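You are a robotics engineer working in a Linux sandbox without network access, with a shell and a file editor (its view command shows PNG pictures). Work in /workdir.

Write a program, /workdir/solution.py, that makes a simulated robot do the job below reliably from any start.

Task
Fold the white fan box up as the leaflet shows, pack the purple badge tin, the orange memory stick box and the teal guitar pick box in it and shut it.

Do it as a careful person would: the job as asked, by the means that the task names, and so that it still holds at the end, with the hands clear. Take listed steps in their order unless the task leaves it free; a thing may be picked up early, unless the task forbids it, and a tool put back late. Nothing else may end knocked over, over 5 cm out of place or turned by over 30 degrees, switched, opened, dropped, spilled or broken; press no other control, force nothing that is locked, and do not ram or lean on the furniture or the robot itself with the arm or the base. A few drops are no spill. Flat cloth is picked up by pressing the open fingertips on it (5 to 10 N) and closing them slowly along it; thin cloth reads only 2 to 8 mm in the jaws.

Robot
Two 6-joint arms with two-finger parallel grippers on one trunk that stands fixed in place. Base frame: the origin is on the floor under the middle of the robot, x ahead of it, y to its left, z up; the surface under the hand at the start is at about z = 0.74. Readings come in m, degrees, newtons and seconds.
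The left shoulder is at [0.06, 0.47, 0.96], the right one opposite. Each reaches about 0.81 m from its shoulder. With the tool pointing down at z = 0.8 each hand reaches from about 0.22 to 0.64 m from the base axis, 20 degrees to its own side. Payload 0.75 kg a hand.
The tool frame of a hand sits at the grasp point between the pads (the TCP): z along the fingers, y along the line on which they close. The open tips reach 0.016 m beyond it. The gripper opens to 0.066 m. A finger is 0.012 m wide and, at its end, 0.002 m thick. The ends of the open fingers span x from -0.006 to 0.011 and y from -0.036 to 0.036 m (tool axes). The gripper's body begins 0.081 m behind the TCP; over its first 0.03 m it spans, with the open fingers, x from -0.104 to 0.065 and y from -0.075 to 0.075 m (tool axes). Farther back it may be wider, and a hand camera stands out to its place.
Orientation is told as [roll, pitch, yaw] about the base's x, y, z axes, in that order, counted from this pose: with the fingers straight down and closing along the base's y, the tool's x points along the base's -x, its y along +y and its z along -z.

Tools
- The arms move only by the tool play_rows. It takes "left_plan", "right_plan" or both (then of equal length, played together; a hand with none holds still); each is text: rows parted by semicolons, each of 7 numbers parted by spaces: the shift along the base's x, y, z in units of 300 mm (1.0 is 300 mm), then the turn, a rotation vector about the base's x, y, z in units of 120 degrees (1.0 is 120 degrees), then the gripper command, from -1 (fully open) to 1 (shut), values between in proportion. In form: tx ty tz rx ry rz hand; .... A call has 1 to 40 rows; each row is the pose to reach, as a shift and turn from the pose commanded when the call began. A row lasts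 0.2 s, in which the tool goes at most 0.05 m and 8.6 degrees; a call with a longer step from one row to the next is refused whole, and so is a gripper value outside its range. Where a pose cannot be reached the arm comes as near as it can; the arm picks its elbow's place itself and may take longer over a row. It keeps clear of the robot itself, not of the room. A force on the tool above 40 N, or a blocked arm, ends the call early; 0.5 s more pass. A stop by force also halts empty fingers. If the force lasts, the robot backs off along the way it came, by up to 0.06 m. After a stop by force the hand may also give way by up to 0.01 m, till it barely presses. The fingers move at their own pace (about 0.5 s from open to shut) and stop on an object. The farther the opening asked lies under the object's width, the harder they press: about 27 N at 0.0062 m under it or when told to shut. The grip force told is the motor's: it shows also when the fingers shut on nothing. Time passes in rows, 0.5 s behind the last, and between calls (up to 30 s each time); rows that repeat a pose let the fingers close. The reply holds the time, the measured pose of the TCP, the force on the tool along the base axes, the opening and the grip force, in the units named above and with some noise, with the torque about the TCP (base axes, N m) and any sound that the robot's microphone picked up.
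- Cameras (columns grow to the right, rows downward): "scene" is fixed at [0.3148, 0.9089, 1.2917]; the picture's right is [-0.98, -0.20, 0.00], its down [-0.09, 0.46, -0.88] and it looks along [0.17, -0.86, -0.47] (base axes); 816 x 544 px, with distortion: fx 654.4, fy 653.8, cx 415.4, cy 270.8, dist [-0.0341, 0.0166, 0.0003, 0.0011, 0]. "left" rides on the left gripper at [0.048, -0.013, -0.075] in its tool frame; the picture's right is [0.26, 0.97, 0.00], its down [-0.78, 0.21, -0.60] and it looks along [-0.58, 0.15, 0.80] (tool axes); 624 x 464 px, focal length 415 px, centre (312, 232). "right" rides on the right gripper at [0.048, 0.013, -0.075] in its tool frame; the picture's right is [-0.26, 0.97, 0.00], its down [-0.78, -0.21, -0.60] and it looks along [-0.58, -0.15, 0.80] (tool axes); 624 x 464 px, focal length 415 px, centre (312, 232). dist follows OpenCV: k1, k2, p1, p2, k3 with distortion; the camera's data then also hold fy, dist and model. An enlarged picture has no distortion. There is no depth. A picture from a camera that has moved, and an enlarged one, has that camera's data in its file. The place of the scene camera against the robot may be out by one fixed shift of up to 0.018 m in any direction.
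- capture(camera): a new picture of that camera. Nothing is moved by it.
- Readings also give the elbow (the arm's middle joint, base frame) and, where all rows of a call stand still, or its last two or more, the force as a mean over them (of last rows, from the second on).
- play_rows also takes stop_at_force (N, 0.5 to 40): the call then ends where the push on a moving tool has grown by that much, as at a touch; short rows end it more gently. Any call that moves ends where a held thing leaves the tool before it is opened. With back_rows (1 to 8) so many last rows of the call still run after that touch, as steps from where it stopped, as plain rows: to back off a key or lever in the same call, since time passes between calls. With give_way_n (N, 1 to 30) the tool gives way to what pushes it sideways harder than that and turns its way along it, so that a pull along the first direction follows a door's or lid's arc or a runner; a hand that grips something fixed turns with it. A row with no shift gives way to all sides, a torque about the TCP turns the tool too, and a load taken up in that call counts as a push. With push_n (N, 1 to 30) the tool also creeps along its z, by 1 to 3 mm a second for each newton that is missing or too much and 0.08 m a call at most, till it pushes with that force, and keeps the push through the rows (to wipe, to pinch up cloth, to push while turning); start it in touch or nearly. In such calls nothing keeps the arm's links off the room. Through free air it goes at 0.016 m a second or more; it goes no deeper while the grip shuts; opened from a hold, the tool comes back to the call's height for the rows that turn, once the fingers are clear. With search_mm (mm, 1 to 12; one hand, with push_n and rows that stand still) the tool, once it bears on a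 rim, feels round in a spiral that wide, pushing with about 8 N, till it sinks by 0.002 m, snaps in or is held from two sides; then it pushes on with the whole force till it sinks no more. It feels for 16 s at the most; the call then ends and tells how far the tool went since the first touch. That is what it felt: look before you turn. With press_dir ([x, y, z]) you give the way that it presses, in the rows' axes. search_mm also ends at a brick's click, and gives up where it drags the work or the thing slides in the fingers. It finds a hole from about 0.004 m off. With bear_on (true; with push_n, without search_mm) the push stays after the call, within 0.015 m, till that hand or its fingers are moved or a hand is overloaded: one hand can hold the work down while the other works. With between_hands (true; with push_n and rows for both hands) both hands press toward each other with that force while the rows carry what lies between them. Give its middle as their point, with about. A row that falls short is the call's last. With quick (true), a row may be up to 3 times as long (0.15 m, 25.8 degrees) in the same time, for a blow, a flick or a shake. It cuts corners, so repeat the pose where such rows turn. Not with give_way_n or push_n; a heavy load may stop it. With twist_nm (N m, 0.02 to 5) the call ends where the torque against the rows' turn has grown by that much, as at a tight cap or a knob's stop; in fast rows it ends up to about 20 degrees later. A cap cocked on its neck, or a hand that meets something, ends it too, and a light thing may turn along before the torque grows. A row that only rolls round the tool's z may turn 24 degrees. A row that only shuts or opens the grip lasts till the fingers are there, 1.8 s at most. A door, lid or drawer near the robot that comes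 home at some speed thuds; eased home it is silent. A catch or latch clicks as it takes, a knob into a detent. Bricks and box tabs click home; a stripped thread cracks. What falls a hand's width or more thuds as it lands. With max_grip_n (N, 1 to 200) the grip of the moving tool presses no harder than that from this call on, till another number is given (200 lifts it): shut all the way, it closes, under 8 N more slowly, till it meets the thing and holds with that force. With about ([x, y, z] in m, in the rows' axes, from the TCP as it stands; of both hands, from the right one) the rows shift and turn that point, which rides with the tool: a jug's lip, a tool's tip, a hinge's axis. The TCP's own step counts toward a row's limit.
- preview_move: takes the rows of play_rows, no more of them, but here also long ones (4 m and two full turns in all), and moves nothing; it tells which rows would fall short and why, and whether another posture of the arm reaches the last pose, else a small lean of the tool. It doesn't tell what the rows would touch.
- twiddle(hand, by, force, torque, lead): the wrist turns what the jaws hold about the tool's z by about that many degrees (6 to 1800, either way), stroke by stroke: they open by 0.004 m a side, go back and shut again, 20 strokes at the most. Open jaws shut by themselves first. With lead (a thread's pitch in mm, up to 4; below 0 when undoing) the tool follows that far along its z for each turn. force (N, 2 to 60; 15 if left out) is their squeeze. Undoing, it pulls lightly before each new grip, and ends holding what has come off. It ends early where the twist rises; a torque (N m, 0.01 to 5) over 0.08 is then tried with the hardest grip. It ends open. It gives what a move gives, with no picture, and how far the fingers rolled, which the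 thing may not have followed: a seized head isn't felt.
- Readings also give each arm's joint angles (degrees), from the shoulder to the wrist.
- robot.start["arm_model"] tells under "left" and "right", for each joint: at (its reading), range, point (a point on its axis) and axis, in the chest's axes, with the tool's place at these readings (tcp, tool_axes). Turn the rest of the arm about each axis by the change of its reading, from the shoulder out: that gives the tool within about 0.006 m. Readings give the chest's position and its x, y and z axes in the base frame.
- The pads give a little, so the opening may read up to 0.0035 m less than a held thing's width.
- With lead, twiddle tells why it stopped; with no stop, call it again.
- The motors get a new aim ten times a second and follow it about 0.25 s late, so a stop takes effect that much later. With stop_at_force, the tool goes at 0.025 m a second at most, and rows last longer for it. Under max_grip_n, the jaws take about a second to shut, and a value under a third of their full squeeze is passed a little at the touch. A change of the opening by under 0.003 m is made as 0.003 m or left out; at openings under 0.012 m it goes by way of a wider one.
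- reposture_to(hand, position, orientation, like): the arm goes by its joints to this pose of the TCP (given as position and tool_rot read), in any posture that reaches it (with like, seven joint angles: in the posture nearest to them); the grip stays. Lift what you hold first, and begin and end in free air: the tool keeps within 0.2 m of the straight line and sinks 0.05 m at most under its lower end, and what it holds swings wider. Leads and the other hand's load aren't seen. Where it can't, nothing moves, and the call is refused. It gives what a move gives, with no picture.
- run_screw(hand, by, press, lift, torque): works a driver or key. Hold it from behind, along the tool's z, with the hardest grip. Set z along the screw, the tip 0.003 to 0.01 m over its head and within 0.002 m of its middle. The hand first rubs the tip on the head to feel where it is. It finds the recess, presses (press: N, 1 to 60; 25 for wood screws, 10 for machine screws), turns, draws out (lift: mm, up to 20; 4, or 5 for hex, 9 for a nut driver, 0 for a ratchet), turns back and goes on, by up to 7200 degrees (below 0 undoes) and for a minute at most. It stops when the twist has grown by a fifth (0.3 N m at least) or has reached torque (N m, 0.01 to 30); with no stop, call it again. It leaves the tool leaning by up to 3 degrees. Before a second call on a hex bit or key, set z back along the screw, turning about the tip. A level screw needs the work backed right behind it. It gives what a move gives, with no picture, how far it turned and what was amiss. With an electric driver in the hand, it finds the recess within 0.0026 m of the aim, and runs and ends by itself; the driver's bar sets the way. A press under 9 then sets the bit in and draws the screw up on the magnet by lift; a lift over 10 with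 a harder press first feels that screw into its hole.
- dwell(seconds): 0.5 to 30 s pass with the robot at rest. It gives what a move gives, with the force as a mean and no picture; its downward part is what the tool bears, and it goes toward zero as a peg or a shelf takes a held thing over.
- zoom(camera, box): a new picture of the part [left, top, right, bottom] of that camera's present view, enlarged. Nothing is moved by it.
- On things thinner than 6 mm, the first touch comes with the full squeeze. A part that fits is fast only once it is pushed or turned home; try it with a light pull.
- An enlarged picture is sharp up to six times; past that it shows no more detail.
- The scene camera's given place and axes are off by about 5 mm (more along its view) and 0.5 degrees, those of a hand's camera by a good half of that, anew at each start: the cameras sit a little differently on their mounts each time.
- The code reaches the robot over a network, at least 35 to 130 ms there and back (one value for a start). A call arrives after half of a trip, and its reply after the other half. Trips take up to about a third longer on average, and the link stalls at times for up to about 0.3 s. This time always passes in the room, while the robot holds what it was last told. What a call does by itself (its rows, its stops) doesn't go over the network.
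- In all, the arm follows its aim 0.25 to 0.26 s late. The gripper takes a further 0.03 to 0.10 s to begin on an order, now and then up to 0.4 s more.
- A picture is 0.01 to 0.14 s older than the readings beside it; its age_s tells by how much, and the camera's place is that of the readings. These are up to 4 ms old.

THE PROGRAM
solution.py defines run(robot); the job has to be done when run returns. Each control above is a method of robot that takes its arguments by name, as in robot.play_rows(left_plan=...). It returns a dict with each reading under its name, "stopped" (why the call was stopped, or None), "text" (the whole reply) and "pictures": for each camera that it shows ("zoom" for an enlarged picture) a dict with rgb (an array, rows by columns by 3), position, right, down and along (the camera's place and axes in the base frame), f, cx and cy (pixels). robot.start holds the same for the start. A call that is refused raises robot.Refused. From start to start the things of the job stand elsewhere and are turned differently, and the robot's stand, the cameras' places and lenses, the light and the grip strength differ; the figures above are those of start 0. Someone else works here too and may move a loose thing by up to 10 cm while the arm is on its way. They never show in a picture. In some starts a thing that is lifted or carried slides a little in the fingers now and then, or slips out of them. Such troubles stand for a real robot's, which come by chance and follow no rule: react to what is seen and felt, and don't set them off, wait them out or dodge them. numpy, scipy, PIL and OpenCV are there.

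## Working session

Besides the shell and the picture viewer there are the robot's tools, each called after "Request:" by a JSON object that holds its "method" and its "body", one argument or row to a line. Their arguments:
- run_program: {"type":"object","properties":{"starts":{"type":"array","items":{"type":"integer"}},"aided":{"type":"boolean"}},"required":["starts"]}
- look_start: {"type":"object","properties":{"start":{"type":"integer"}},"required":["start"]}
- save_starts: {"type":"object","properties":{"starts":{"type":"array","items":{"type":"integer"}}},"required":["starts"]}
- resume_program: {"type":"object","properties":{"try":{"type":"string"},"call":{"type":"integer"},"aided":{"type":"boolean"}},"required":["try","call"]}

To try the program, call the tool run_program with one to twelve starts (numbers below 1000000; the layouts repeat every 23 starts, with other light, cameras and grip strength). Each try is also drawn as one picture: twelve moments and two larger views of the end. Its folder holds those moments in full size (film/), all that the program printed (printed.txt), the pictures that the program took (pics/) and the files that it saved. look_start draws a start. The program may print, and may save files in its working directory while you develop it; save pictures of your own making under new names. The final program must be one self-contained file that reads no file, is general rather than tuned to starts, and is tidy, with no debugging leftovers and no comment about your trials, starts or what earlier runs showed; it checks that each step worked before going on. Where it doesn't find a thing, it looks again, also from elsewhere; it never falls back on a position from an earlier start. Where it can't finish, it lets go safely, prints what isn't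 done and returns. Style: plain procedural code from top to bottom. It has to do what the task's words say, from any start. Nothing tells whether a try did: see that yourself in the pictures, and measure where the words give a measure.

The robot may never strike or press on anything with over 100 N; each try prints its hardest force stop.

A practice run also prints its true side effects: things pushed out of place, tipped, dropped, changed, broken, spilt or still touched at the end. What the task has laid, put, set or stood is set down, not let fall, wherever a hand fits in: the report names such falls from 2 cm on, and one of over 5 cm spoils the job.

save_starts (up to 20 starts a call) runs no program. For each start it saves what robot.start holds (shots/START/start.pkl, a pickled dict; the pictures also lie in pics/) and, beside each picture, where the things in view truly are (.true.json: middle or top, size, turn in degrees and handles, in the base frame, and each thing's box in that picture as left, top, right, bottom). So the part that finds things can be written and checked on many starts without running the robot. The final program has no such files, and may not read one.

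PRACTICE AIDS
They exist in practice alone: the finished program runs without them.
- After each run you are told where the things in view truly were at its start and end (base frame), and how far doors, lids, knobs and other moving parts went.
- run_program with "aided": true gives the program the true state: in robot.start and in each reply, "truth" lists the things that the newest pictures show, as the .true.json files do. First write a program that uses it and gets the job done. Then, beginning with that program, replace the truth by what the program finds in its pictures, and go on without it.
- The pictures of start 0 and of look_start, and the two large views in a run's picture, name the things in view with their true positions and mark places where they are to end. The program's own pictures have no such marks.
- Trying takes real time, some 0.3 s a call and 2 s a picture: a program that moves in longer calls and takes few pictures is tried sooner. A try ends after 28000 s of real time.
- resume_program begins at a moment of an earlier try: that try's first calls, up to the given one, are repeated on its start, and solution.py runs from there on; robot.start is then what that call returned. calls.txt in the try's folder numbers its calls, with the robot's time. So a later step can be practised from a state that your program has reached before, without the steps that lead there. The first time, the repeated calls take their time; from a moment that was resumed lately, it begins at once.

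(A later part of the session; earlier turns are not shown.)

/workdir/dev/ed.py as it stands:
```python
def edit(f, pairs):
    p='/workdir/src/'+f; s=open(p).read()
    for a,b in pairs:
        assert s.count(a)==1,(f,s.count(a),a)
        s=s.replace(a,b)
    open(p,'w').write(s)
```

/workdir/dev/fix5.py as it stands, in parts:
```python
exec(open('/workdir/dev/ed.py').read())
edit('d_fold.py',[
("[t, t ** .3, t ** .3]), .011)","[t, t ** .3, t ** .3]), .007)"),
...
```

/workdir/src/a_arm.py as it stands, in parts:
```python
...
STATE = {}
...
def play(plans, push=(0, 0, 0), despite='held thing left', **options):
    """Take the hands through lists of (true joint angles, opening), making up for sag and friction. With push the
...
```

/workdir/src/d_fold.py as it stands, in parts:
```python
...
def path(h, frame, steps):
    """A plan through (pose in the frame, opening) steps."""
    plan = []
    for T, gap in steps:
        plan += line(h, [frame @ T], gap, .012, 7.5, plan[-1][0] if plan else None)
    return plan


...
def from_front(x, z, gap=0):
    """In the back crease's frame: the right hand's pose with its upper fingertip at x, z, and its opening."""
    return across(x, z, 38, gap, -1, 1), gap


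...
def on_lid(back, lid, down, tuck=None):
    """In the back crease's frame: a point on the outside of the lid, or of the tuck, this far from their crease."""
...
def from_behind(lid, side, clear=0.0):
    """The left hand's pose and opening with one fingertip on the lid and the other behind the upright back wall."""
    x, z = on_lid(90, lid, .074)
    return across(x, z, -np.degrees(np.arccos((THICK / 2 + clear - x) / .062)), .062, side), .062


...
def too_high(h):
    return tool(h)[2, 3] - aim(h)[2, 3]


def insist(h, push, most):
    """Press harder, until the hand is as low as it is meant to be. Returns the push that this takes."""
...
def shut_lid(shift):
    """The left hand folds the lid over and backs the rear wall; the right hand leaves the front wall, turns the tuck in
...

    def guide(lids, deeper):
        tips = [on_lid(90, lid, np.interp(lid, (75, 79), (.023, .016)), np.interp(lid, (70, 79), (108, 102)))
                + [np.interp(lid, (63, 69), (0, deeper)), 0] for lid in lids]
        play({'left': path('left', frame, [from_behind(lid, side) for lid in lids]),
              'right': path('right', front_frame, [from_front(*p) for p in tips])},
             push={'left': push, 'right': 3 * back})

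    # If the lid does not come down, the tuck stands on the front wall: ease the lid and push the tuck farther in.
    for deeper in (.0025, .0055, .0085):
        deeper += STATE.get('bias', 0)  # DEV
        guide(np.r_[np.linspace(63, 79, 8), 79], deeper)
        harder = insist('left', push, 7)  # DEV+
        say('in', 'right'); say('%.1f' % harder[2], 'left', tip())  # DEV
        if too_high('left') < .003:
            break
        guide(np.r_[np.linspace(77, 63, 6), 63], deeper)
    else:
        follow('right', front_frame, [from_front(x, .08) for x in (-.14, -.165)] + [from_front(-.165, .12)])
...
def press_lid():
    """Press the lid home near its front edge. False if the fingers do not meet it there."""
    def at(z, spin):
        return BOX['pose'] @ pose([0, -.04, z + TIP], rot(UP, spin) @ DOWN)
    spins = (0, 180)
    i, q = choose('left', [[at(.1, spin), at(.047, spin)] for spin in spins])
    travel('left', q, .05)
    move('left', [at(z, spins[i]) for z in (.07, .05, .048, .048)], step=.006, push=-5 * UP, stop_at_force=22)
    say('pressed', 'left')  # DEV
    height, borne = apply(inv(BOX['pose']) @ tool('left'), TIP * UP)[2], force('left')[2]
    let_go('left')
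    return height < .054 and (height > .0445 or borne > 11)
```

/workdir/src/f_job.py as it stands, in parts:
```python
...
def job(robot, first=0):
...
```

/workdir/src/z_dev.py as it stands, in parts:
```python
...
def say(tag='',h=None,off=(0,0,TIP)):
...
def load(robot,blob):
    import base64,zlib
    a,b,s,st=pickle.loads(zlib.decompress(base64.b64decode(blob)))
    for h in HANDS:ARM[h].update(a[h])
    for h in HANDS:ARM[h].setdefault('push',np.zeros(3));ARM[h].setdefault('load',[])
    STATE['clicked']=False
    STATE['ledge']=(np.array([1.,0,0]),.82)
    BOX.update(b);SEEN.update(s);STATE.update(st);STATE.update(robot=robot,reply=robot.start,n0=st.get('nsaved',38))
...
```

Request:
{"method": "resume_program", "body": {
  "try": "099_start31",
  "call": 652,
  "aided": true
}}

```text
start 31: the program ran to its end; ended at 1185 s after 40 calls; force stops 0; side effects: none; picture: runs/103_start31/film.png
truly, at the start (base frame, m): white fan box middle [0.441, 0.144, 0.741], turned -16.0 degrees; purple badge tin middle [0.394, -0.254, 0.758], turned 22.0 degrees; white fan box inside top [0.442, 0.146, 0.743], turned -16.0 degrees; orange memory stick box middle [0.4, -0.174, 0.757], turned 3.0 degrees; teal guitar pick box middle [0.372, -0.1, 0.757], turned 19.0 degrees; brown goods board middle [0.39, -0.176, 0.744], turned 10.0 degrees; white fan box inner wall middle [0.402, 0.006, 0.741], turned to 0.0 degrees (shut 90.0, open 0.0); white fan box wall top middle [0.409, 0.031, 0.741], turned to -0.0 degrees (shut 90.0, open 0.0); white fan box front wall middle [0.416, 0.056, 0.741], turned to -0.0 degrees (shut 90.0, open 0.0); white fan box right front ear middle [0.52, 0.023, 0.741], turned to -0.0 degrees (shut 90.0, open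 0.0); white fan box left front ear middle [0.31, 0.083, 0.741], turned to -0.0 degrees (shut 90.0, open 0.0); yellow kids t-shirt middle [0.633, -0.286, 0.772], its own corners (two of the hem, then the upper outer ends) [[0.554, -0.29, 0.741], [0.626, -0.282, 0.741], [0.682, -0.384, 0.741], [0.578, -0.209, 0.741]], the middle of its top edge [0.717, -0.308, 0.745], 20% lying open; white fan box left side middle [0.336, 0.174, 0.741], turned to 0.0 degrees (shut 90.0, open 0.0); white fan box left back ear middle [0.362, 0.262, 0.741], turned to 0.0 degrees (shut 90.0, open 0.0); white fan box right side middle [0.546, 0.114, 0.741], turned to 0.0 degrees (shut 90.0, open 0.0); white fan box back wall middle [0.467, 0.232, 0.741], turned to -0.0 degrees (shut 90.0, open 0.0)
truly, at the end (base frame, m): white fan box middle [0.396, 0.184, 0.741], turned -18.0 degrees; white fan box inside top [0.397, 0.186, 0.743], turned -18.0 degrees; white fan box left back ear middle [0.358, 0.266, 0.764], turned to 89.4 degrees (shut 90.0, open 0.0); white fan box left lid wing middle [0.319, 0.214, 0.767], turned to 89.0 degrees (shut 90.0, open 0.0); white fan box left side middle [0.313, 0.211, 0.764], turned to 89.7 degrees (shut 90.0, open 0.0); white fan box back wall middle [0.417, 0.251, 0.764], turned to 87.3 degrees (shut 90.0, open 0.0); white fan box lid middle [0.398, 0.191, 0.784], turned to 95.3 degrees (shut 90.0, open 0.0); white fan box left front ear middle [0.321, 0.139, 0.764], turned to 89.6 degrees (shut 90.0, open 0.0); white fan box wall top middle [0.376, 0.122, 0.787], turned to 82.5 degrees (shut 90.0, open 0.0); white fan box right back ear middle [0.474, 0.229, 0.764], turned to 89.4 degrees (shut 90.0, open 0.0); white fan box lid flap middle [0.379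, 0.13, 0.762], turned to 84.3 degrees (shut 90.0, open 0.0); white fan box inner wall middle [0.377, 0.125, 0.765], turned to 96.5 degrees (shut 90.0, open 0.0); white fan box front wall middle [0.375, 0.118, 0.764], turned to 89.4 degrees (shut 90.0, open 0.0); white fan box right lid wing middle [0.476, 0.164, 0.767], turned to 90.0 degrees (shut 90.0, open 0.0); white fan box right side middle [0.479, 0.158, 0.764], turned to 89.7 degrees (shut 90.0, open 0.0)
truly, parts that move: white fan box inner wall turns from 90 (shut) to 0 (open) degrees: 0 at the start, 0 to 96.5 on the way, 96.5 at the end; white fan box wall top turns from 90 (shut) to 0 (open) degrees: -0 at the start, -0 to 82.6 on the way, 82.5 at the end; white fan box front wall turns from 90 (shut) to 0 (open) degrees: -0 at the start, -0 to 90.6 on the way, 89.4 at the end; white fan box right front ear turns from 90 (shut) to 0 (open) degrees: -0 at the start, -0 to -0 on the way, -0 at the end; white fan box left front ear turns from 90 (shut) to 0 (open) degrees: -0 at the start, -0 to 89.9 on the way, 89.6 at the end; white fan box left side turns from 90 (shut) to 0 (open) degrees: 0 at the start, 0 to 89.7 on the way, 89.7 at the end; white fan box left back ear turns from 90 (shut) to 0 (open) degrees: 0 at the start, 0 to 90.1 on the way, 89.4 at the end; white fan box right side turns from 90 (shut) to 0 (open) degrees: 0 at the start, 0 to 89.7 on the way, 89.7 at the end
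r0.81/2 steady rm14 z47.4 sh[2 -1] t1101 @[6 5] | tip [-23 -69 45] err [1 1 0] F [-1 -8 14] gap 8/3N
r0.96/2 lifted rm19 gap 44 t1110 B=70 Lid=15 tk=50 @[7 4] | tip [44 84 185] err [1 3 1] F [-7 6 4] gap 2/33N
  mt 0.66/2 0.64/2 0.22/94 sv 0.76 [113.] B=25 |pe -5 -2 -0.8 TRUE T=83(87) I=96(93) Lid=1(7) B=28(25) tk=56(58)
  lk 148 first -1 last 148 B=24 Lid=8 |pe -5 -2 -0.8 TRUE T=83(87) I=96(93) Lid=1(8) B=28(24) tk=56(58)
SAVED sL call 668
lid rm17 side 1 t1134 B=91 Lid=46 @[5 2] | tip [-22 35 81] err [0 6 -2] F [6 4 -3] gap 61/0N
off t1137 B=90 Lid=45 @[4 -1] | tip [-24 -80 31] err [1 -2 -5] F [-2 -10 1] gap 0/23N
lid -2.0 t1138 B=91 Lid=61 @[3 -2] | tip [-24 22 70] err [-1 0 -2] F [-1 1 4] gap 62/1N
at tuck t1140 B=91 Lid=62 @[3 -2] | tip [-25 -81 100] err [-0 -3 -4] F [-1 -9 0] gap 0/23N
turned t1143 B=84 Lid=72 tk=96 @[4 2] | tip [-23 -52 80] err [2 -0 -3] F [-1 -15 2] gap 0/22N
in t1145 B=87 Lid=84 tk=92 @[4 4] | tip [-24 -57 53] err [1 1 -2] F [3 14 -5] gap 0/23N
-2.0 t1145 B=87 Lid=84 tk=92 @[4 4] | tip [-23 19 58] err [-1 2 -0] F [-2 2 2] gap 62/0N
out t1147 B=87 Lid=84 tk=92 @[4 3] | tip [-23 17 58] err [-1 1 -1] F [-2 1 2] gap 62/1N
down t1149 B=87 Lid=92 tk=87 @[4 2] | tip [-23 15 49] err [-1 -0 -2] F [-5 1 6] gap 62/1N
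  mt 0.59/3 0.63/3 0.33/23 0.61/3 0.09/159  lk 45 first 26 last -14 B=89 Lid=78 tk=102 |pe -5 1 -0.9 TRUE Lid=93(78) beL=89(84) T=82(87) tk=87(102) I=96(93) beR=89(83)
pressed t1174 Lid=95 tk=85 @[6 -0] | tip [-4 -38 45] err [-4 2 -3] F [-6 4 13] gap 49/0N
Stopped: can't multiply sequence by non-int of type 'numpy.bool'. Not done: shut.
Traceback (most recent call last):
  File "solution.py", line 2118, in job
    step()
    ~~~~^^
  File "solution.py", line 2069, in shut
    if lid_lies() and lid_lies(may_lie=press_lid()):
                      ~~~~~~~~^^^^^^^^^^^^^^^^^^^^^
  File "solution.py", line 2056, in lid_lies
    likeliest(sight([0, 0, .02], ['back'], shapes=[LID_SHUT] * may_lie + [LID_SPRUNG]), lying * may_lie + sprung)
                                                  ~~~~~~~~~~~^~~~~~~~~
TypeError: can't multiply sequence by non-int of type 'numpy.bool'
SAVED tX call 686
```

```bash
cd /workdir && python3 - <<'E'
import sys; sys.path.insert(0,'dev')
from ed import edit
edit('d_fold.py',[("    return height < .054 and (height > .0445 or borne > 11)","    return bool(height < .054 and (height > .0445 or borne > 11))")])
E
cat > dev/m2.py <<'E'
def main(robot):
    STATE['tail']=34
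    STATE['bias']=-.007
    job(robot,8)
E
python3 dev/build.py dev/m2.py runs/099_start31/t8.pkl; cat src/c_cal.py
```

```text
# ---------------------------------------------------------------- looking

ON_TABLE = np.array([1, 1, .01, .002, .002, 6])
MOUNT_DOUBT = [.003] * 3 + [.005] * 3
TABLE_DEPTH = .67  # from the table's near edge to the foot of the ledge
OVERHANG = .055  # how far the ledge's top juts out


def place(x, y, yaw):
    return pose([x, y, TABLE - .0005], rot(UP, yaw))


def find_ledge():
    """Find the table as a green strip in the scene camera's picture; the ledge runs along its far side."""
    pic = dict(STATE['scene'])
    grid = np.mgrid[-.1:1.2:.01, -.5:1:.01, TABLE:1].reshape(3, -1).T
    px = project(pic, camera_pose(pic), grid)[0].round().astype(int)
    seen = ((px >= 0) & (px < pic['rgb'].shape[1::-1])).all(1)
    grid, (column, row) = grid[seen], px[seen].T
    tint = np.column_stack([c[row, column] for c in channels(pic)[1:]])
    bare = colours(pic)['table'][row, column] & (np.linalg.norm(grid - [.5, .25, TABLE], axis=1) < .25)
    if not bare.any():
        raise Stuck('the table was not found')
    votes = (np.linalg.norm(tint - np.median(tint[bare], axis=0), axis=1) < .1) - .4
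    rated = []
    for towards in range(-60, 61, 2):
        depth = grid @ [cos(towards), sin(towards), 0]
        for far in np.arange(.7, 1.1, .01):
            rated.append((votes[(depth < far) & (depth > far - TABLE_DEPTH)].sum(), towards, far))
    _, towards, far = max(rated)
    print('ledge', towards, far)  # DEV
    STATE['ledge'] = np.array([cos(towards), sin(towards), 0]), far - OVERHANG


def off_ledge(points):
    """How far these points keep in front of the ledge."""
    normal, offset = STATE['ledge']
    return np.min(offset - points @ normal)


def station(x, y, yaw, hand=(0, 0)):
    """The box's pose at a working place. It is swung round the left shoulder if the hand, which gets as far as
    this u, v, would meet the ledge."""
    options = [turn_about(shoulder('left'), UP, -turn) @ place(x, y, yaw) for turn in range(25)]
    return next((T for T in options if off_ledge(apply(T, [*hand, 0])) > .025), options[-1])


def park(h):
    rest = pose([.3, .35, 1.05] if h == 'left' else [.33, -.35, 1.17], rot([0, 1, 0], -15) @ DOWN)
    travel(h, postures(h, rest)[0], OPEN)


def viewing_posture(h, target, distance, tilt, towards, spin):
    """Joint angles with which the hand's camera looks at a point from this far, tilted towards a heading."""
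    R = rot([-sin(towards), cos(towards), 0], -tilt) @ rot(UP, spin) @ DOWN
    ray = unit([-.45, .1 if h == 'left' else -.1, .9])
    T = pose(target - R @ (np.array([.048, 0, -.075]) + ray * distance), R)
    if T[2, 3] < TABLE + .09 or (R @ ray)[2] > -.6:
        return None
    return next((q for q in postures(h, T) if q[4] > 0 and abs(q[3]) < 80 and joint_room(h, q) > 5
                 and off_bar(h, q) > .03 and off_ledge(np.vstack(arm_bodies(h, q, OPEN))) > 0), None)


def overview(h, target, distance=.27, aside=0):
    """A picture from above a point, taken with the hand's wrist turned as little as possible, or by aside."""
    towards = heading(target - shoulder(h))
    for tilt in (0, 15, 30, 45):
        options = [viewing_posture(h, target, distance, tilt, towards, spin) for spin in range(0, 360, 15)]
        options = [q for q in options if q is not None]
        if options:
            travel(h, min(options, key=lambda q: np.abs(q - ARM[h]['q'] - [0, 0, 0, 0, 0, aside]).sum()), OPEN)
            return look(h)
    raise Stuck('the %s camera gets no view' % h)


def find_blank():
    """Search the table for the flat blank: with the scene camera, and failing that with the left hand's."""
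    for spot in (None, (.42, .2), (.42, .4), (.42, 0)):
        BOX.update(pose=place(*(spot or (.42, .2)), 0), angles=dict.fromkeys(PANELS, 0.0))
        view = look_from_afar(BOX['pose'][:3, 3], .55) if spot is None else overview('left', BOX['pose'][:3, 3], .42)
        view['slack'] = 12
        search(view, .27, 180)
        share, expected = fit([view], {'box': ON_TABLE * .01}, (20, 14, 10, 6, 4, 2, 1.5))
        print('blank', spot, expected, share)  # DEV
        if share > .6 and expected > 120:
            return
    raise Stuck('the flat box was not found')


def calibration_postures(h, area, count):
    """Very different postures in which the hand's camera sees this stretch of the blank."""
    rng = np.random.default_rng(1)
    options = [viewing_posture(h, apply(BOX['pose'], [rng.uniform(-.06, .06), rng.uniform(*area), 0]),
                               rng.uniform(.22, .36), rng.uniform(0, 45), rng.uniform(0, 360), rng.uniform(0, 360))
               for _ in range(600)]
    options = [q for q in options if q is not None]
    if len(options) < count:
        raise Stuck('the %s camera gets no view' % h)
    chosen = [min(options, key=lambda q: np.abs(q - ARM[h]['q']).sum())]
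    weights = [2, 1, 1, 1.5, 1.5, .7]
    while len(chosen) < count:
        chosen.append(max(options, key=lambda q: min(np.linalg.norm((q - c) * weights) for c in chosen)))
    return chosen


def calibrate(h, area, count=8):
    """Look at the card from several postures and work out the arm's joint offsets and its camera's place.
    The first joint's offset does not show in this way."""
    chosen, believed, views = calibration_postures(h, area, count), BOX['pose'], []
    while chosen:
        with suppress(Stuck):
            travel(h, chosen.pop(int(np.argmin([np.abs(q - ARM[h]['q']).max() for q in chosen]))), OPEN, .08)
            views.append(look(h))
    doubt = np.array([.01, .8, .8, 2.5, 1.5, 2])
    rng = np.random.default_rng(0)
    for attempt in range(12):
        offset = rng.normal(size=6) * doubt * (attempt > 0)
        ARM[h].update(q=ARM[h]['q'] - ARM[h]['offset'] + offset, offset=offset)
        SEEN[h], BOX['pose'] = np.zeros(6), believed
        fit([dict(view) for view in views], {'box': ON_TABLE * .02, h + ' joints': 1.5 * doubt},
            (70, 60, 50, 40, 30, 22, 16, 12, 8))
        share, _ = fit([dict(view) for view in views], {'box': ON_TABLE * .005, h + ' joints': doubt, h: MOUNT_DOUBT},
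                       (8, 5, 3, 2, 1.5, 1, 1))
        print(h, '%.2f' % share, ARM[h]['offset'], SEEN[h] * 1000)  # DEV
        if share > .62 - .01 * attempt:
            return
    BOX['pose'] = believed
    raise Moved


def calibrate_right():
    """Calibrate the right arm on the lid, then set both arms' first joints so that they see it in the same place."""
    seen = {'left': BOX['pose']}
    calibrate('right', (.1, .24), 7)
    seen['right'], BOX['pose'] = BOX['pose'], seen['left']
    lid = corners((-.06, .06), (.07, .2), (0,))

    def turned(h, degrees):
        return turn_about(apply(ARM[h]['chest'], ARM[h]['point'][0]), UP, degrees)

    def misfit(x):
        left, right = (apply(turned(h, a) @ seen[h], lid) for h, a in zip(HANDS, x))
        return np.r_[(left - right)[:, :2].ravel() / .004, x / 1.5]
    x = least_squares(misfit, [0, 0]).x
    print('waists', x, '%.1f' % np.abs(misfit(x)).max())  # DEV
    if np.abs(misfit(x)).max() > 2.7:
        raise Moved
    for h, a in zip(HANDS, x):
        change = np.r_[a * ARM[h]['axis'][0][2], np.zeros(5)]
        ARM[h].update(offset=ARM[h]['offset'] + change, q=ARM[h]['q'] + change)
    C = camera_pose(STATE['scene'])
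    mount = inv(C) @ turned('left', x[0]) @ C @ shifted(SEEN['scene'])
    SEEN['scene'], BOX['pose'] = np.r_[mount[:3, 3], log(mount[:3, :3])], turned('left', x[0]) @ BOX['pose']


def calibrate_scene():
    """Work out how the scene camera sits, from the blank whose place is known."""
    known = BOX['pose']
    view = look_from_afar(apply(known, [0, .05, 0]), .32)
    search(view, .07, 5)
    SEEN['scene'] = np.r_[camera_pose(view)[:3, :3].T @ (known[:3, 3] - BOX['pose'][:3, 3]), 0, 0, 0]
    BOX['pose'] = known
    share, _ = fit([view], {'scene': [.03] * 3 + [.01] * 3}, (20, 14, 10, 6, 4, 2, 1.5, 1))  # DEV+
    print('scene %.2f' % share, SEEN['scene'] * 1000)  # DEV


def match(views, searched, turn, leave_out, shape):
    """Fit the place of a box with these crease angles to the pictures, if need be after searching one of them, without
    changing the model. Returns the share of the edges found, the fitted model and the trimmed pictures."""
    before, views = dict(BOX), [dict(view) for view in views]
    BOX['angles'] = {**BOX['angles'], **shape}
    if searched is not None:
        search(views[searched], .14, turn)
    fit(views, {'box': ON_TABLE * .008}, (14, 10, 6), leave_out)
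    share, expected = fit(views, {'box': ON_TABLE * .004, **bent_creases(leave_out)}, (5, 4, 2.5, 1.5), leave_out)
    after = dict(BOX)
    BOX.update(before)
    return share * min(expected / 60, 1), after, views


def bent_creases(but):
    return {name: 1.5 for name, angle in BOX['angles'].items() if angle and name not in but}


def sight(target, leave_out, aside=0, shapes=({},)):
    """Find the box's place, in whichever of these shapes it is, with the left hand's camera and the scene camera.
    Returns their pictures."""
    misses = 0
    for _ in range(6):
        centre = apply(BOX['pose'], target)
        views = [dict(overview('left', centre, .27 + .04 * misses, aside + 70 * (misses > 1)), slack=2),
                 dict(look_from_afar(centre, .36 if misses else .24), slack=5)]
        for view in views:
            channels(view)
        matches = [max((match(views, None, 0, leave_out, shape) for shape in shapes), key=lambda m: m[0])]
        if matches[0][0] < .72 or apart(matches[0][1]['pose'], BOX['pose'])[0] > .006:
            matches += [match(views, i, 180 if misses else 45, leave_out, shape) for i in (0, 1) for shape in shapes]
        share, model, views = max(matches, key=lambda m: m[0])
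        print('  mt', *['%.2f/%.0f' % (m[0], 1000 * apart(m[1]['pose'], BOX['pose'])[0]) for m in matches], end='')  # DEV
        if share > (.3 if misses and apart(model['pose'], BOX['pose'])[0] < .012 else .5):
            BOX.update(model)
            if np.linalg.norm(apply(BOX['pose'], target) - centre) < .04:
                return views
        else:
            print(' LOST')  # DEV
            misses += 1
    raise Stuck('the box was lost from sight')


def survey(guesses=(), u=0.0, v=0.0):
    """Look at the box around u, v and bring the model up to date. guesses lists the creases that may have changed, each
    with its least and greatest angle. One that is not found there is sought more widely, from another side too."""
    names, views = [name for name, _, _ in guesses], []
    BOX['angles'].update({name: (low + high) / 2 for name, low, high in guesses})
    for aside, wider in ((0, 0), (70, 25)):
        views += sight([u, v, .02], names, aside)
        scores = [sweep(views, name, low - wider, high + wider / 2) for name, low, high in guesses]
        if min(scores, default=99) > 10:
            break
    share, _ = fit(views, {'box': ON_TABLE * .002, **bent_creases(names), **dict.fromkeys(names, 3)}, (3, 2, 1.5, 1))  # DEV+
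    BOX['last survey'] = [(name, BOX['angles'][name] - 20, BOX['angles'][name] + 20) for name in names], u, v
    compare(' sv %.2f %s' % (share, np.round(scores)), names)  # DEV
    return views


def refresh(h, least=.45):
    """Take the box's place from the hand's camera, close up."""
    before = BOX['pose']
    share, expected = fit([look(h)], {'box': ON_TABLE * .004}, (8, 5, 3, 2, 1))
    print('r%.2f/%.0f' % (share, 1000 * apart(before, BOX['pose'])[0]), end=' ')  # DEV
    if share < least and expected > 25:
        BOX['pose'] = before
        if not BOX.get('confirmed'):
            raise Moved
```

Request:
{"method": "resume_program", "body": {
  "try": "099_start31",
  "call": 652,
  "aided": true
}}

```text
start 31: the program ran to its end; ended at 1352 s after 104 calls; force stops 0; side effects: none; picture: runs/104_start31/film.png
truly, at the start (base frame, m): white fan box middle [0.441, 0.144, 0.741], turned -16.0 degrees; purple badge tin middle [0.394, -0.254, 0.758], turned 22.0 degrees; white fan box inside top [0.442, 0.146, 0.743], turned -16.0 degrees; orange memory stick box middle [0.4, -0.174, 0.757], turned 3.0 degrees; teal guitar pick box middle [0.372, -0.1, 0.757], turned 19.0 degrees; brown goods board middle [0.39, -0.176, 0.744], turned 10.0 degrees; white fan box inner wall middle [0.402, 0.006, 0.741], turned to 0.0 degrees (shut 90.0, open 0.0); white fan box wall top middle [0.409, 0.031, 0.741], turned to -0.0 degrees (shut 90.0, open 0.0); white fan box front wall middle [0.416, 0.056, 0.741], turned to -0.0 degrees (shut 90.0, open 0.0); white fan box right front ear middle [0.52, 0.023, 0.741], turned to -0.0 degrees (shut 90.0, open 0.0); white fan box left front ear middle [0.31, 0.083, 0.741], turned to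 -0.0 degrees (shut 90.0, open 0.0); yellow kids t-shirt middle [0.633, -0.286, 0.772], its own corners (two of the hem, then the upper outer ends) [[0.554, -0.29, 0.741], [0.626, -0.282, 0.741], [0.682, -0.384, 0.741], [0.578, -0.209, 0.741]], the middle of its top edge [0.717, -0.308, 0.745], 20% lying open; white fan box left side middle [0.336, 0.174, 0.741], turned to 0.0 degrees (shut 90.0, open 0.0); white fan box left back ear middle [0.362, 0.262, 0.741], turned to 0.0 degrees (shut 90.0, open 0.0); white fan box right side middle [0.546, 0.114, 0.741], turned to 0.0 degrees (shut 90.0, open 0.0); white fan box back wall middle [0.467, 0.232, 0.741], turned to -0.0 degrees (shut 90.0, open 0.0)
truly, at the end (base frame, m): white fan box middle [0.392, 0.175, 0.741], turned -12.0 degrees; purple badge tin middle [0.36, 0.167, 0.752], turned -3.0 degrees; orange memory stick box middle [0.4, 0.214, 0.751], turned 167.0 degrees; teal guitar pick box middle [0.418, 0.155, 0.751], turned 78.0 degrees; white fan box lid flap middle [0.403, 0.228, 0.908], turned to 60.5 degrees (shut 90.0, open 0.0); white fan box left lid wing middle [0.326, 0.258, 0.839], turned to 88.8 degrees (shut 90.0, open 0.0); white fan box lid middle [0.41, 0.258, 0.84], turned to 49.6 degrees (shut 90.0, open 0.0); white fan box left back ear middle [0.346, 0.254, 0.764], turned to 86.1 degrees (shut 90.0, open 0.0); white fan box right lid wing middle [0.486, 0.223, 0.839], turned to 89.2 degrees (shut 90.0, open 0.0); white fan box back wall middle [0.409, 0.257, 0.759], turned to 51.8 degrees (shut 90.0, open 0.0); white fan box left side middle [0.307, 0.194, 0.764], turned to 88.9 degrees (shut 90.0, open 0.0); white fan box right back ear middle [0.466, 0.228, 0.764], turned to 86.1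 degrees (shut 90.0, open 0.0); white fan box wall top middle [0.378, 0.111, 0.787], turned to 82.4 degrees (shut 90.0, open 0.0); white fan box left front ear middle [0.321, 0.123, 0.765], turned to 89.6 degrees (shut 90.0, open 0.0); white fan box inner wall middle [0.379, 0.114, 0.765], turned to 96.6 degrees (shut 90.0, open 0.0); white fan box front wall middle [0.377, 0.108, 0.764], turned to 89.4 degrees (shut 90.0, open 0.0)
truly, parts that move: white fan box inner wall turns from 90 (shut) to 0 (open) degrees: 0 at the start, 0 to 96.6 on the way, 96.6 at the end; white fan box wall top turns from 90 (shut) to 0 (open) degrees: -0 at the start, -0 to 82.6 on the way, 82.4 at the end; white fan box front wall turns from 90 (shut) to 0 (open) degrees: -0 at the start, -0 to 90.6 on the way, 89.4 at the end; white fan box right front ear turns from 90 (shut) to 0 (open) degrees: -0 at the start, -0 to -0 on the way, -0 at the end; white fan box left front ear turns from 90 (shut) to 0 (open) degrees: -0 at the start, -0 to 90.1 on the way, 89.6 at the end; white fan box left side turns from 90 (shut) to 0 (open) degrees: 0 at the start, 0 to 89.7 on the way, 88.9 at the end; white fan box left back ear turns from 90 (shut) to 0 (open) degrees: 0 at the start, 0 to 90.1 on the way, 86.1 at the end; white fan box right side turns from 90 (shut) to 0 (open) degrees: 0 at the start, 0 to 89 on the way, 88.9 at the end
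 -2.0 t1222 B=90 Lid=65 tk=60 @[5 4] | tip [-24 21 70] err [-1 -1 -2] F [0 1 4] gap 62/1N
at tuck t1225 B=90 Lid=65 tk=60 @[5 4] | tip [-26 -81 107] err [-1 -2 -4] F [-2 -10 0] gap 0/26N
turned t1227 B=84 Lid=73 tk=91 @[5 4] | tip [-26 -52 81] err [-0 -0 -2] F [-2 -13 3] gap 0/26N
in t1232 B=86 Lid=78 tk=79 @[7 4] | tip [-24 -60 65] err [2 4 10] F [1 6 1] gap 0/26N
-8.0 t1232 B=86 Lid=78 tk=79 @[7 4] | tip [-21 20 64] err [2 4 5] F [-6 7 19] gap 62/2N
in t1238 B=90 Lid=80 tk=60 @[8 6] | tip [-26 -55 68] err [-0 6 13] F [1 3 0] gap 0/26N
-7.5 t1238 B=90 Lid=80 tk=60 @[8 6] | tip [-21 18 57] err [1 2 -1] F [-1 3 5] gap 62/1N
out t1240 B=90 Lid=82 tk=58 @[7 5] | tip [-22 17 56] err [1 1 -3] F [-3 1 4] gap 62/0N
down t1242 B=91 Lid=86 tk=31 @[7 4] | tip [-22 16 52] err [1 1 1] F [-10 3 12] gap 62/1N
  mt 0.61/6 0.08/73 0.11/43 0.36/157 0.27/76  lk 66 first -3 last 66 B=53 Lid=50 tk=65 |pe -5 -1 -1.7 TRUE tk=48(65) T=82(87) I=97(93)
r0.62/2 steady rm15 z48.1 sh[1 -2] t1277 tk=48 @[5 4] | tip [-27 -68 45] err [-1 1 1] F [-2 -6 14] gap 9/4N
SAVED sL call 726
lid rm25 side 1 t1286 B=82 Lid=62 tk=48 @[5 4] | tip [-24 30 82] err [-2 1 -1] F [1 2 -3] gap 62/0N
off t1289 B=82 Lid=62 tk=48 @[6 4] | tip [-27 -81 32] err [-2 -2 -4] F [-1 -8 2] gap 0/26N
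lid -2.0 t1290 B=86 Lid=72 tk=48 @[7 3] | tip [-25 23 69] err [-2 1 -4] F [1 1 4] gap 62/0N
at tuck t1293 B=86 Lid=72 tk=48 @[7 3] | tip [-28 -79 96] err [-3 -3 -5] F [-3 -9 1] gap 0/26N
turned t1295 B=84 Lid=73 tk=88 @[7 3] | tip [-27 -55 77] err [-1 -2 -5] F [-3 -13 3] gap 0/25N
in t1300 B=86 Lid=78 tk=78 @[8 3] | tip [-25 -58 69] err [0 7 14] F [0 1 4] gap 0/26N
-7.5 t1300 B=86 Lid=78 tk=78 @[8 3] | tip [-21 20 63] err [1 4 5] F [-12 8 23] gap 62/2N
in t1306 B=86 Lid=78 tk=78 @[8 5] | tip [-25 -56 69] err [1 6 14] F [2 3 3] gap 0/26N
-7.5 t1306 B=86 Lid=78 tk=78 @[8 5] | tip [-21 22 63] err [1 6 5] F [-13 11 27] gap 62/1N
in t1313 B=86 Lid=78 tk=78 @[9 6] | tip [-24 -53 71] err [1 6 16] F [2 -1 5] gap 0/26N
-7.7 t1313 B=86 Lid=78 tk=78 @[9 6] | tip [-20 24 63] err [2 8 5] F [-15 10 26] gap 62/2N
  mt 0.54/2 0.47/6 0.19/15 0.49/4 0.24/82  lk 96 first -3 last 96 B=56 Lid=44 tk=65 |pe -5 -2 -1.5 TRUE tk=60(65) Lid=50(44) B=52(56) T=82(87) I=97(93)
Stopped: the lid is not shut. Not done: shut.
Traceback (most recent call last):
  File "solution.py", line 2118, in job
    step()
    ~~~~^^
  File "solution.py", line 2073, in shut
    raise Stuck('the lid is not shut')
<run_path>.Stuck: the lid is not shut
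SAVED tX call 750
```

```bash
cd /workdir && grep -v "^TEXT\|^ *File\|^ *~" runs/104_start31/log.txt | head -24 | cut -c1-170; python3 - <<'E'
import pickle,numpy as np
np.set_printoptions(precision=1,suppress=True,linewidth=200)
C=pickle.load(open('runs/104_start31/calls.pkl','rb'))
for n,hs,text,pl,opt in C:
    if 733<=n<=745:
        print(n,pl,opt,*[(h[0],((hs[h][1]-hs[h][0])[:3,3]*1000),hs[h][2]) for h in hs], text.split('\n')[0][:80])
E
```

```text
r0.83/2 steady rm14 z47.4 sh[2 -1] t1101 @[5 4] | tip [-23 -68 45] err [1 1 0] F [-2 -12 15] gap 8/2N
r1.00/2 lifted rm19 gap 43 t1110 B=68 Lid=18 tk=50 @[7 4] | tip [44 84 184] err [1 3 0] F [-6 6 4] gap 2/33N
  mt 0.65/2 0.65/2 0.17/152 sv 0.77 [71.] B=26 |pe -4 -2 -0.7 TRUE T=83(87) F=90(88) I=96(93) Lid=4(7) tk=55(58)
  lk 157 first -5 last 157 B=27 Lid=5 |pe -4 -2 -0.7 TRUE T=83(87) F=90(88) I=96(93) tk=55(58)
SAVED sL call 668
lid rm18 side 1 t1134 B=91 Lid=46 @[4 3] | tip [-22 35 81] err [0 6 -2] F [5 5 -3] gap 62/0N
off t1137 B=90 Lid=46 @[3 -0] | tip [-23 -79 30] err [1 -2 -6] F [-2 -8 3] gap 0/24N
lid -2.0 t1138 B=91 Lid=62 @[3 -0] | tip [-23 22 71] err [-1 1 -2] F [-0 0 5] gap 62/0N
at tuck t1141 B=91 Lid=62 @[3 -0] | tip [-25 -80 100] err [-0 -3 -4] F [-2 -10 0] gap 0/24N
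turned t1143 B=84 Lid=72 tk=96 @[4 2] | tip [-23 -52 80] err [1 -0 -3] F [-1 -15 4] gap 0/24N
in t1148 B=88 Lid=76 tk=89 @[6 2] | tip [-24 -64 54] err [0 0 -1] F [1 11 -4] gap 0/24N
-8.0 t1148 B=88 Lid=76 tk=89 @[6 2] | tip [-22 17 64] err [1 1 5] F [-8 5 20] gap 63/3N
in t1155 B=87 Lid=77 tk=80 @[5 6] | tip [-23 -57 67] err [2 4 12] F [1 6 0] gap 0/24N
-8.0 t1155 B=87 Lid=77 tk=80 @[5 6] | tip [-22 22 64] err [0 6 5] F [-11 8 23] gap 62/2N
SILENT right [  2.  -7. -21.]
in t1162 B=90 Lid=74 tk=94 @[7 7] | tip [-23 -57 55] err [1 1 0] F [0 5 0] gap 0/25N
-8.0 t1162 B=90 Lid=74 tk=94 @[7 7] | tip [-20 20 64] err [2 4 6] F [-2 6 18] gap 62/2N
  mt 0.55/5 0.11/11 0.55/5 0.46/4 0.28/72  lk 83 first -3 last 83 B=50 Lid=47 tk=40 |pe -4 -3 -0.9 TRUE tk=60(40) T=82(87) I=96(93)
r0.68/1 steady rm14 z46.2 sh[1 -1] t1209 B=46 tk=60 @[4 6] | tip [-25 -68 44] err [-0 1 -1] F [-0 -7 14] gap 8/2N
SAVED sL call 700
lid rm25 side 1 t1217 B=85 Lid=59 tk=60 @[4 7] | tip [-23 30 81] err [-0 1 -1] F [6 1 -3] gap 62/0N
off t1221 B=86 Lid=59 tk=60 @[4 7] | tip [-27 -78 33] err [-2 -1 -3] F [-3 -9 2] gap 0/26N
lid -2.0 t1222 B=90 Lid=65 tk=60 @[5 4] | tip [-24 21 70] err [-1 -1 -2] F [0 1 4] gap 62/1N
at tuck t1225 B=90 Lid=65 tk=60 @[5 4] | tip [-26 -81 107] err [-1 -2 -4] F [-2 -10 0] gap 0/26N
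733 ['left', 'right'] {} ('l', array([-0.1,  7.7,  2.6]), array([-9.4, 13.9, 20.1])) ('r', array([ -0.4,  -1.2, -11.1]), array([3.1, 4.3, 5.8])) time_s: 1297.2
734 ['left'] {} ('l', array([2. , 6.4, 5.5]), array([-6.1, 10.3, 21.5])) ('r', array([  0.4,  -1.5, -11.3]), array([0.2, 0.4, 3.6])) time_s: 1298.4
735 ['left'] {} ('l', array([3.6, 5.4, 8.2]), array([-9.7, 11.2, 23.5])) ('r', array([  0.5,  -1.7, -11.3]), array([0.5, 0.9, 3.5])) time_s: 1299.6
736 ['left', 'right'] {} ('l', array([ 2.1,  4.6, -3.5]), array([0.3, 3.5, 2.4])) ('r', array([  0.8,  -7.8, -12.1]), array([ -6.1, -12.5,   1.9])) time_s: 1301.6
737 ['left', 'right'] {} ('l', array([0.5, 9.6, 2.8]), array([-7.4, 11.9, 18.9])) ('r', array([  0.5,  -2.5, -11.5]), array([2.2, 1.3, 4.9])) time_s: 1304.0
738 ['left'] {} ('l', array([2.1, 8.4, 5.6]), array([-10. ,  12. ,  23.1])) ('r', array([  0.5,  -2.7, -11.6]), array([1.8, 2.2, 2.9])) time_s: 1305.2
739 ['left'] {} ('l', array([3.7, 7.1, 8.2]), array([-9.9, 14. , 27. ])) ('r', array([  0.6,  -2.9, -11.6]), array([2.4, 2.6, 3.2])) time_s: 1306.4
740 ['left', 'right'] {} ('l', array([ 3.9,  4. , -2.6]), array([1.2, 2. , 3.5])) ('r', array([  0.7,  -9.8, -30.1]), array([-1.1, -4.6, -3.6])) time_s: 1308.4
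741 ['left', 'right'] {} ('l', array([ 1.9, 10.7,  2.9]), array([-10.3,  15.2,  22.3])) ('r', array([  0.8,  -3.1, -10.7]), array([ 0.5, -1.2,  6.5])) time_s: 1310.8
742 ['left'] {} ('l', array([3.7, 9.5, 5.7]), array([-9.3, 14. , 23.6])) ('r', array([  1. ,  -3.4, -10.8]), array([ 0.6, -0.9,  5.3])) time_s: 1312.0
743 ['left'] {} ('l', array([5.3, 8.3, 8.4]), array([-12.1,  13.9,  26.5])) ('r', array([  1. ,  -3.5, -10.8]), array([ 1.5, -1.6,  4.8])) time_s: 1313.2
744 ['left', 'right'] {} ('l', array([ 2.2,  4.3, -3. ]), array([0.3, 3.3, 2.9])) ('r', array([ -0.2,  -9.6, -30.5]), array([ 3.5,  3.5, -2.3])) time_s: 1315.2
745 ['right'] {} ('l', array([ 1.7,  3.3, -2.9]), array([ 2. , -0.3,  3. ])) ('r', array([ -1.9,  -5.9, -30.4]), array([ 0. ,  0.8, -4.5])) time_s: 1317.6
```

```bash
cd /workdir && cp -r src dev/src_104 && python3 - <<'E'
import sys; sys.path.insert(0,'dev')
from ed import edit
edit('d_fold.py',[("""    def guide(lids, deeper):
        tips = [on_lid(90, lid, np.interp(lid, (75, 79), (.023, .016)), np.interp(lid, (70, 79), (108, 102)))
                + [np.interp(lid, (63, 69), (0, deeper)), 0] for lid in lids]
        play({'left': path('left', frame, [from_behind(lid, side) for lid in lids]),
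              'right': path('right', front_frame, [from_front(*p) for p in tips])},
             push={'left': push, 'right': 3 * back})

    # If the lid does not come down, the tuck stands on the front wall: ease the lid and push the tuck farther in.
    for deeper in (.0025, .0055, .0085):
        deeper += STATE.get('bias', 0)  # DEV
        guide(np.r_[np.linspace(63, 79, 8), 79], deeper)
        harder = insist('left', push, 7)  # DEV+
        say('in', 'right'); say('%.1f' % harder[2], 'left', tip())  # DEV
        if too_high('left') < .003:
            break
        guide(np.r_[np.linspace(77, 63, 6), 63], deeper)
""","""    def guide(lids, squeeze):
        tips = [on_lid(90, lid, np.interp(lid, (75, 79), (.023, .016)), np.interp(lid, (70, 79), (108, 102)))
                for lid in lids]
        tips = [t + [STATE.get('bias', 0), 0] for t in tips]  # DEV
        play({'left': path('left', frame, [from_behind(lid, side) for lid in lids]),
              'right': path('right', front_frame, [from_front(*p) for p in tips])},
             push={'left': push - squeeze * back, 'right': (3 + squeeze) * back})

    # If the lid does not come down, the tuck stands on the front wall: ease the lid and squeeze the tuck farther in.
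    for squeeze in (4, 8, 12):
        guide([63] * 4, squeeze)  # DEV
        say('sq', 'right'); say('sq', 'left', tip())  # DEV
        guide(np.r_[63, 63, np.linspace(63, 79, 8), 79], squeeze)
        harder = insist('left', push - squeeze * back, 7)  # DEV+
        say('in', 'right'); say('%.1f' % harder[2], 'left', tip())  # DEV
        if too_high('left') < .003:
            break
        guide(np.r_[np.linspace(77, 61, 6), 61], squeeze)
""")])
E
cat > dev/m2.py <<'E'
def main(robot):
    STATE['tail']=34
    STATE['bias']=-.0045
    shut_lid(STATE['shift'])
E
python3 dev/build.py dev/m2.py runs/104_start31/sL.pkl; grep -n "SAVED sL" runs/10[34]_start31/log.txt;python3 dev/build.py dev/m2.py runs/103_start31/sL.pkl
```

```text
runs/103_start31/log.txt:5:SAVED sL call 668
runs/104_start31/log.txt:5:SAVED sL call 668
runs/104_start31/log.txt:20:SAVED sL call 700
runs/104_start31/log.txt:34:SAVED sL call 726
```

Request:
{"method": "resume_program", "body": {
  "try": "103_start31",
  "call": 668,
  "aided": true
}}

```text
start 31: the program ran to its end; ended at 1147 s after 11 calls; force stops 0; side effects: fan box lid is still touched; picture: runs/105_start31/film.png
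truly, at the start (base frame, m): white fan box middle [0.441, 0.144, 0.741], turned -16.0 degrees; purple badge tin middle [0.394, -0.254, 0.758], turned 22.0 degrees; white fan box inside top [0.442, 0.146, 0.743], turned -16.0 degrees; orange memory stick box middle [0.4, -0.174, 0.757], turned 3.0 degrees; teal guitar pick box middle [0.372, -0.1, 0.757], turned 19.0 degrees; brown goods board middle [0.39, -0.176, 0.744], turned 10.0 degrees; white fan box inner wall middle [0.402, 0.006, 0.741], turned to 0.0 degrees (shut 90.0, open 0.0); white fan box wall top middle [0.409, 0.031, 0.741], turned to -0.0 degrees (shut 90.0, open 0.0); white fan box front wall middle [0.416, 0.056, 0.741], turned to -0.0 degrees (shut 90.0, open 0.0); white fan box right front ear middle [0.52, 0.023, 0.741], turned to -0.0 degrees (shut 90.0, open 0.0); white fan box left front ear middle [0.31, 0.083, 0.741], turned to -0.0 degrees (shut 90.0, open 0.0); yellow kids t-shirt middle [0.633, -0.286, 0.772], its own corners (two of the hem, then the upper outer ends) [[0.554, -0.29, 0.741], [0.626, -0.282, 0.741], [0.682, -0.384, 0.741], [0.578, -0.209, 0.741]], the middle of its top edge [0.717, -0.308, 0.745], 20% lying open; white fan box left side middle [0.336, 0.174, 0.741], turned to 0.0 degrees (shut 90.0, open 0.0); white fan box left back ear middle [0.362, 0.262, 0.741], turned to 0.0 degrees (shut 90.0, open 0.0); white fan box right side middle [0.546, 0.114, 0.741], turned to 0.0 degrees (shut 90.0, open 0.0); white fan box back wall middle [0.467, 0.232, 0.741], turned to -0.0 degrees (shut 90.0, open 0.0)
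truly, at the end (base frame, m): white fan box middle [0.391, 0.176, 0.741], turned -16.0 degrees; purple badge tin middle [0.359, 0.17, 0.752], turned -7.0 degrees; orange memory stick box middle [0.4, 0.213, 0.751], turned 163.0 degrees; teal guitar pick box middle [0.415, 0.155, 0.751], turned 74.0 degrees; white fan box lid middle [0.405, 0.228, 0.837], turned to 56.9 degrees (shut 90.0, open 0.0); white fan box lid flap middle [0.391, 0.179, 0.894], turned to 48.0 degrees (shut 90.0, open 0.0); white fan box left lid wing middle [0.322, 0.236, 0.83], turned to 89.4 degrees (shut 90.0, open 0.0); white fan box wall top middle [0.373, 0.113, 0.787], turned to 82.5 degrees (shut 90.0, open 0.0); white fan box back wall middle [0.412, 0.252, 0.762], turned to 64.9 degrees (shut 90.0, open 0.0); white fan box front wall middle [0.372, 0.109, 0.764], turned to 89.4 degrees (shut 90.0, open 0.0); white fan box right lid wing middle [0.48, 0.191, 0.83], turned to 90.6 degrees (shut 90.0, open 0.0); white fan box inner wall middle [0.374, 0.116, 0.765], turned to 96.5 degrees (shut 90.0, open 0.0); white fan box left back ear middle [0.35, 0.257, 0.764], turned to 87.4 degrees (shut 90.0, open 0.0); white fan box right back ear middle [0.468, 0.224, 0.764], turned to 87.4 degrees (shut 90.0, open 0.0); white fan box left side middle [0.307, 0.2, 0.764], turned to 88.9 degrees (shut 90.0, open 0.0); white fan box right side middle [0.474, 0.152, 0.764], turned to 88.9 degrees (shut 90.0, open 0.0)
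truly, parts that move: white fan box inner wall turns from 90 (shut) to 0 (open) degrees: 0 at the start, 0 to 96.5 on the way, 96.5 at the end; white fan box wall top turns from 90 (shut) to 0 (open) degrees: -0 at the start, -0 to 82.6 on the way, 82.5 at the end; white fan box front wall turns from 90 (shut) to 0 (open) degrees: -0 at the start, -0 to 90.6 on the way, 89.4 at the end; white fan box right front ear turns from 90 (shut) to 0 (open) degrees: -0 at the start, -0 to -0 on the way, -0 at the end; white fan box left front ear turns from 90 (shut) to 0 (open) degrees: -0 at the start, -0 to -0 on the way, -0 at the end; white fan box left side turns from 90 (shut) to 0 (open) degrees: 0 at the start, 0 to 89.7 on the way, 88.9 at the end; white fan box left back ear turns from 90 (shut) to 0 (open) degrees: 0 at the start, 0 to 90.1 on the way, 87.4 at the end; white fan box right side turns from 90 (shut) to 0 (open) degrees: 0 at the start, 0 to 89 on the way, 88.9 at the end
lid rm17 side 1 t1127 B=91 Lid=45 @[5 2] | tip [-22 35 81] err [0 6 -2] F [4 4 -3] gap 61/0N
off t1130 B=90 Lid=44 @[4 -2] | tip [-24 -80 30] err [0 -2 -6] F [-1 -9 3] gap 0/23N
lid -2.0 t1132 B=91 Lid=61 @[3 -2] | tip [-24 22 71] err [-2 1 -2] F [-1 0 5] gap 62/1N
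at tuck t1134 B=90 Lid=61 @[3 -2] | tip [-25 -80 100] err [-0 -3 -4] F [-2 -9 0] gap 0/23N
turned t1136 B=87 Lid=67 tk=110 @[3 -2] | tip [-23 -52 79] err [1 -0 -3] F [-1 -15 3] gap 0/23N
SILENT right [ -6.  -5. -27.]
sq t1138 B=88 Lid=66 tk=109 @[3 -2] | tip [-24 -53 80] err [1 3 -2] F [3 11 -0] gap 0/23N
sq t1138 B=88 Lid=66 tk=109 @[3 -2] | tip [-25 22 70] err [-2 0 -3] F [3 4 3] gap 61/0N
in t1141 B=90 Lid=78 @[0 -12] | tip [-23 -49 91] err [2 15 36] F [2 11 -3] gap 0/23N
-2.0 t1141 B=90 Lid=78 @[0 -12] | tip [-29 5 59] err [-7 -11 1] F [-4 1 2] gap 62/0N
out t1143 B=90 Lid=77 @[0 -12] | tip [-29 5 59] err [-6 -12 1] F [-4 1 2] gap 62/0N
down t1145 B=87 Lid=89 tk=30 @[2 -10] | tip [-25 9 52] err [-3 -6 1] F [-5 -0 12] gap 62/2N
```

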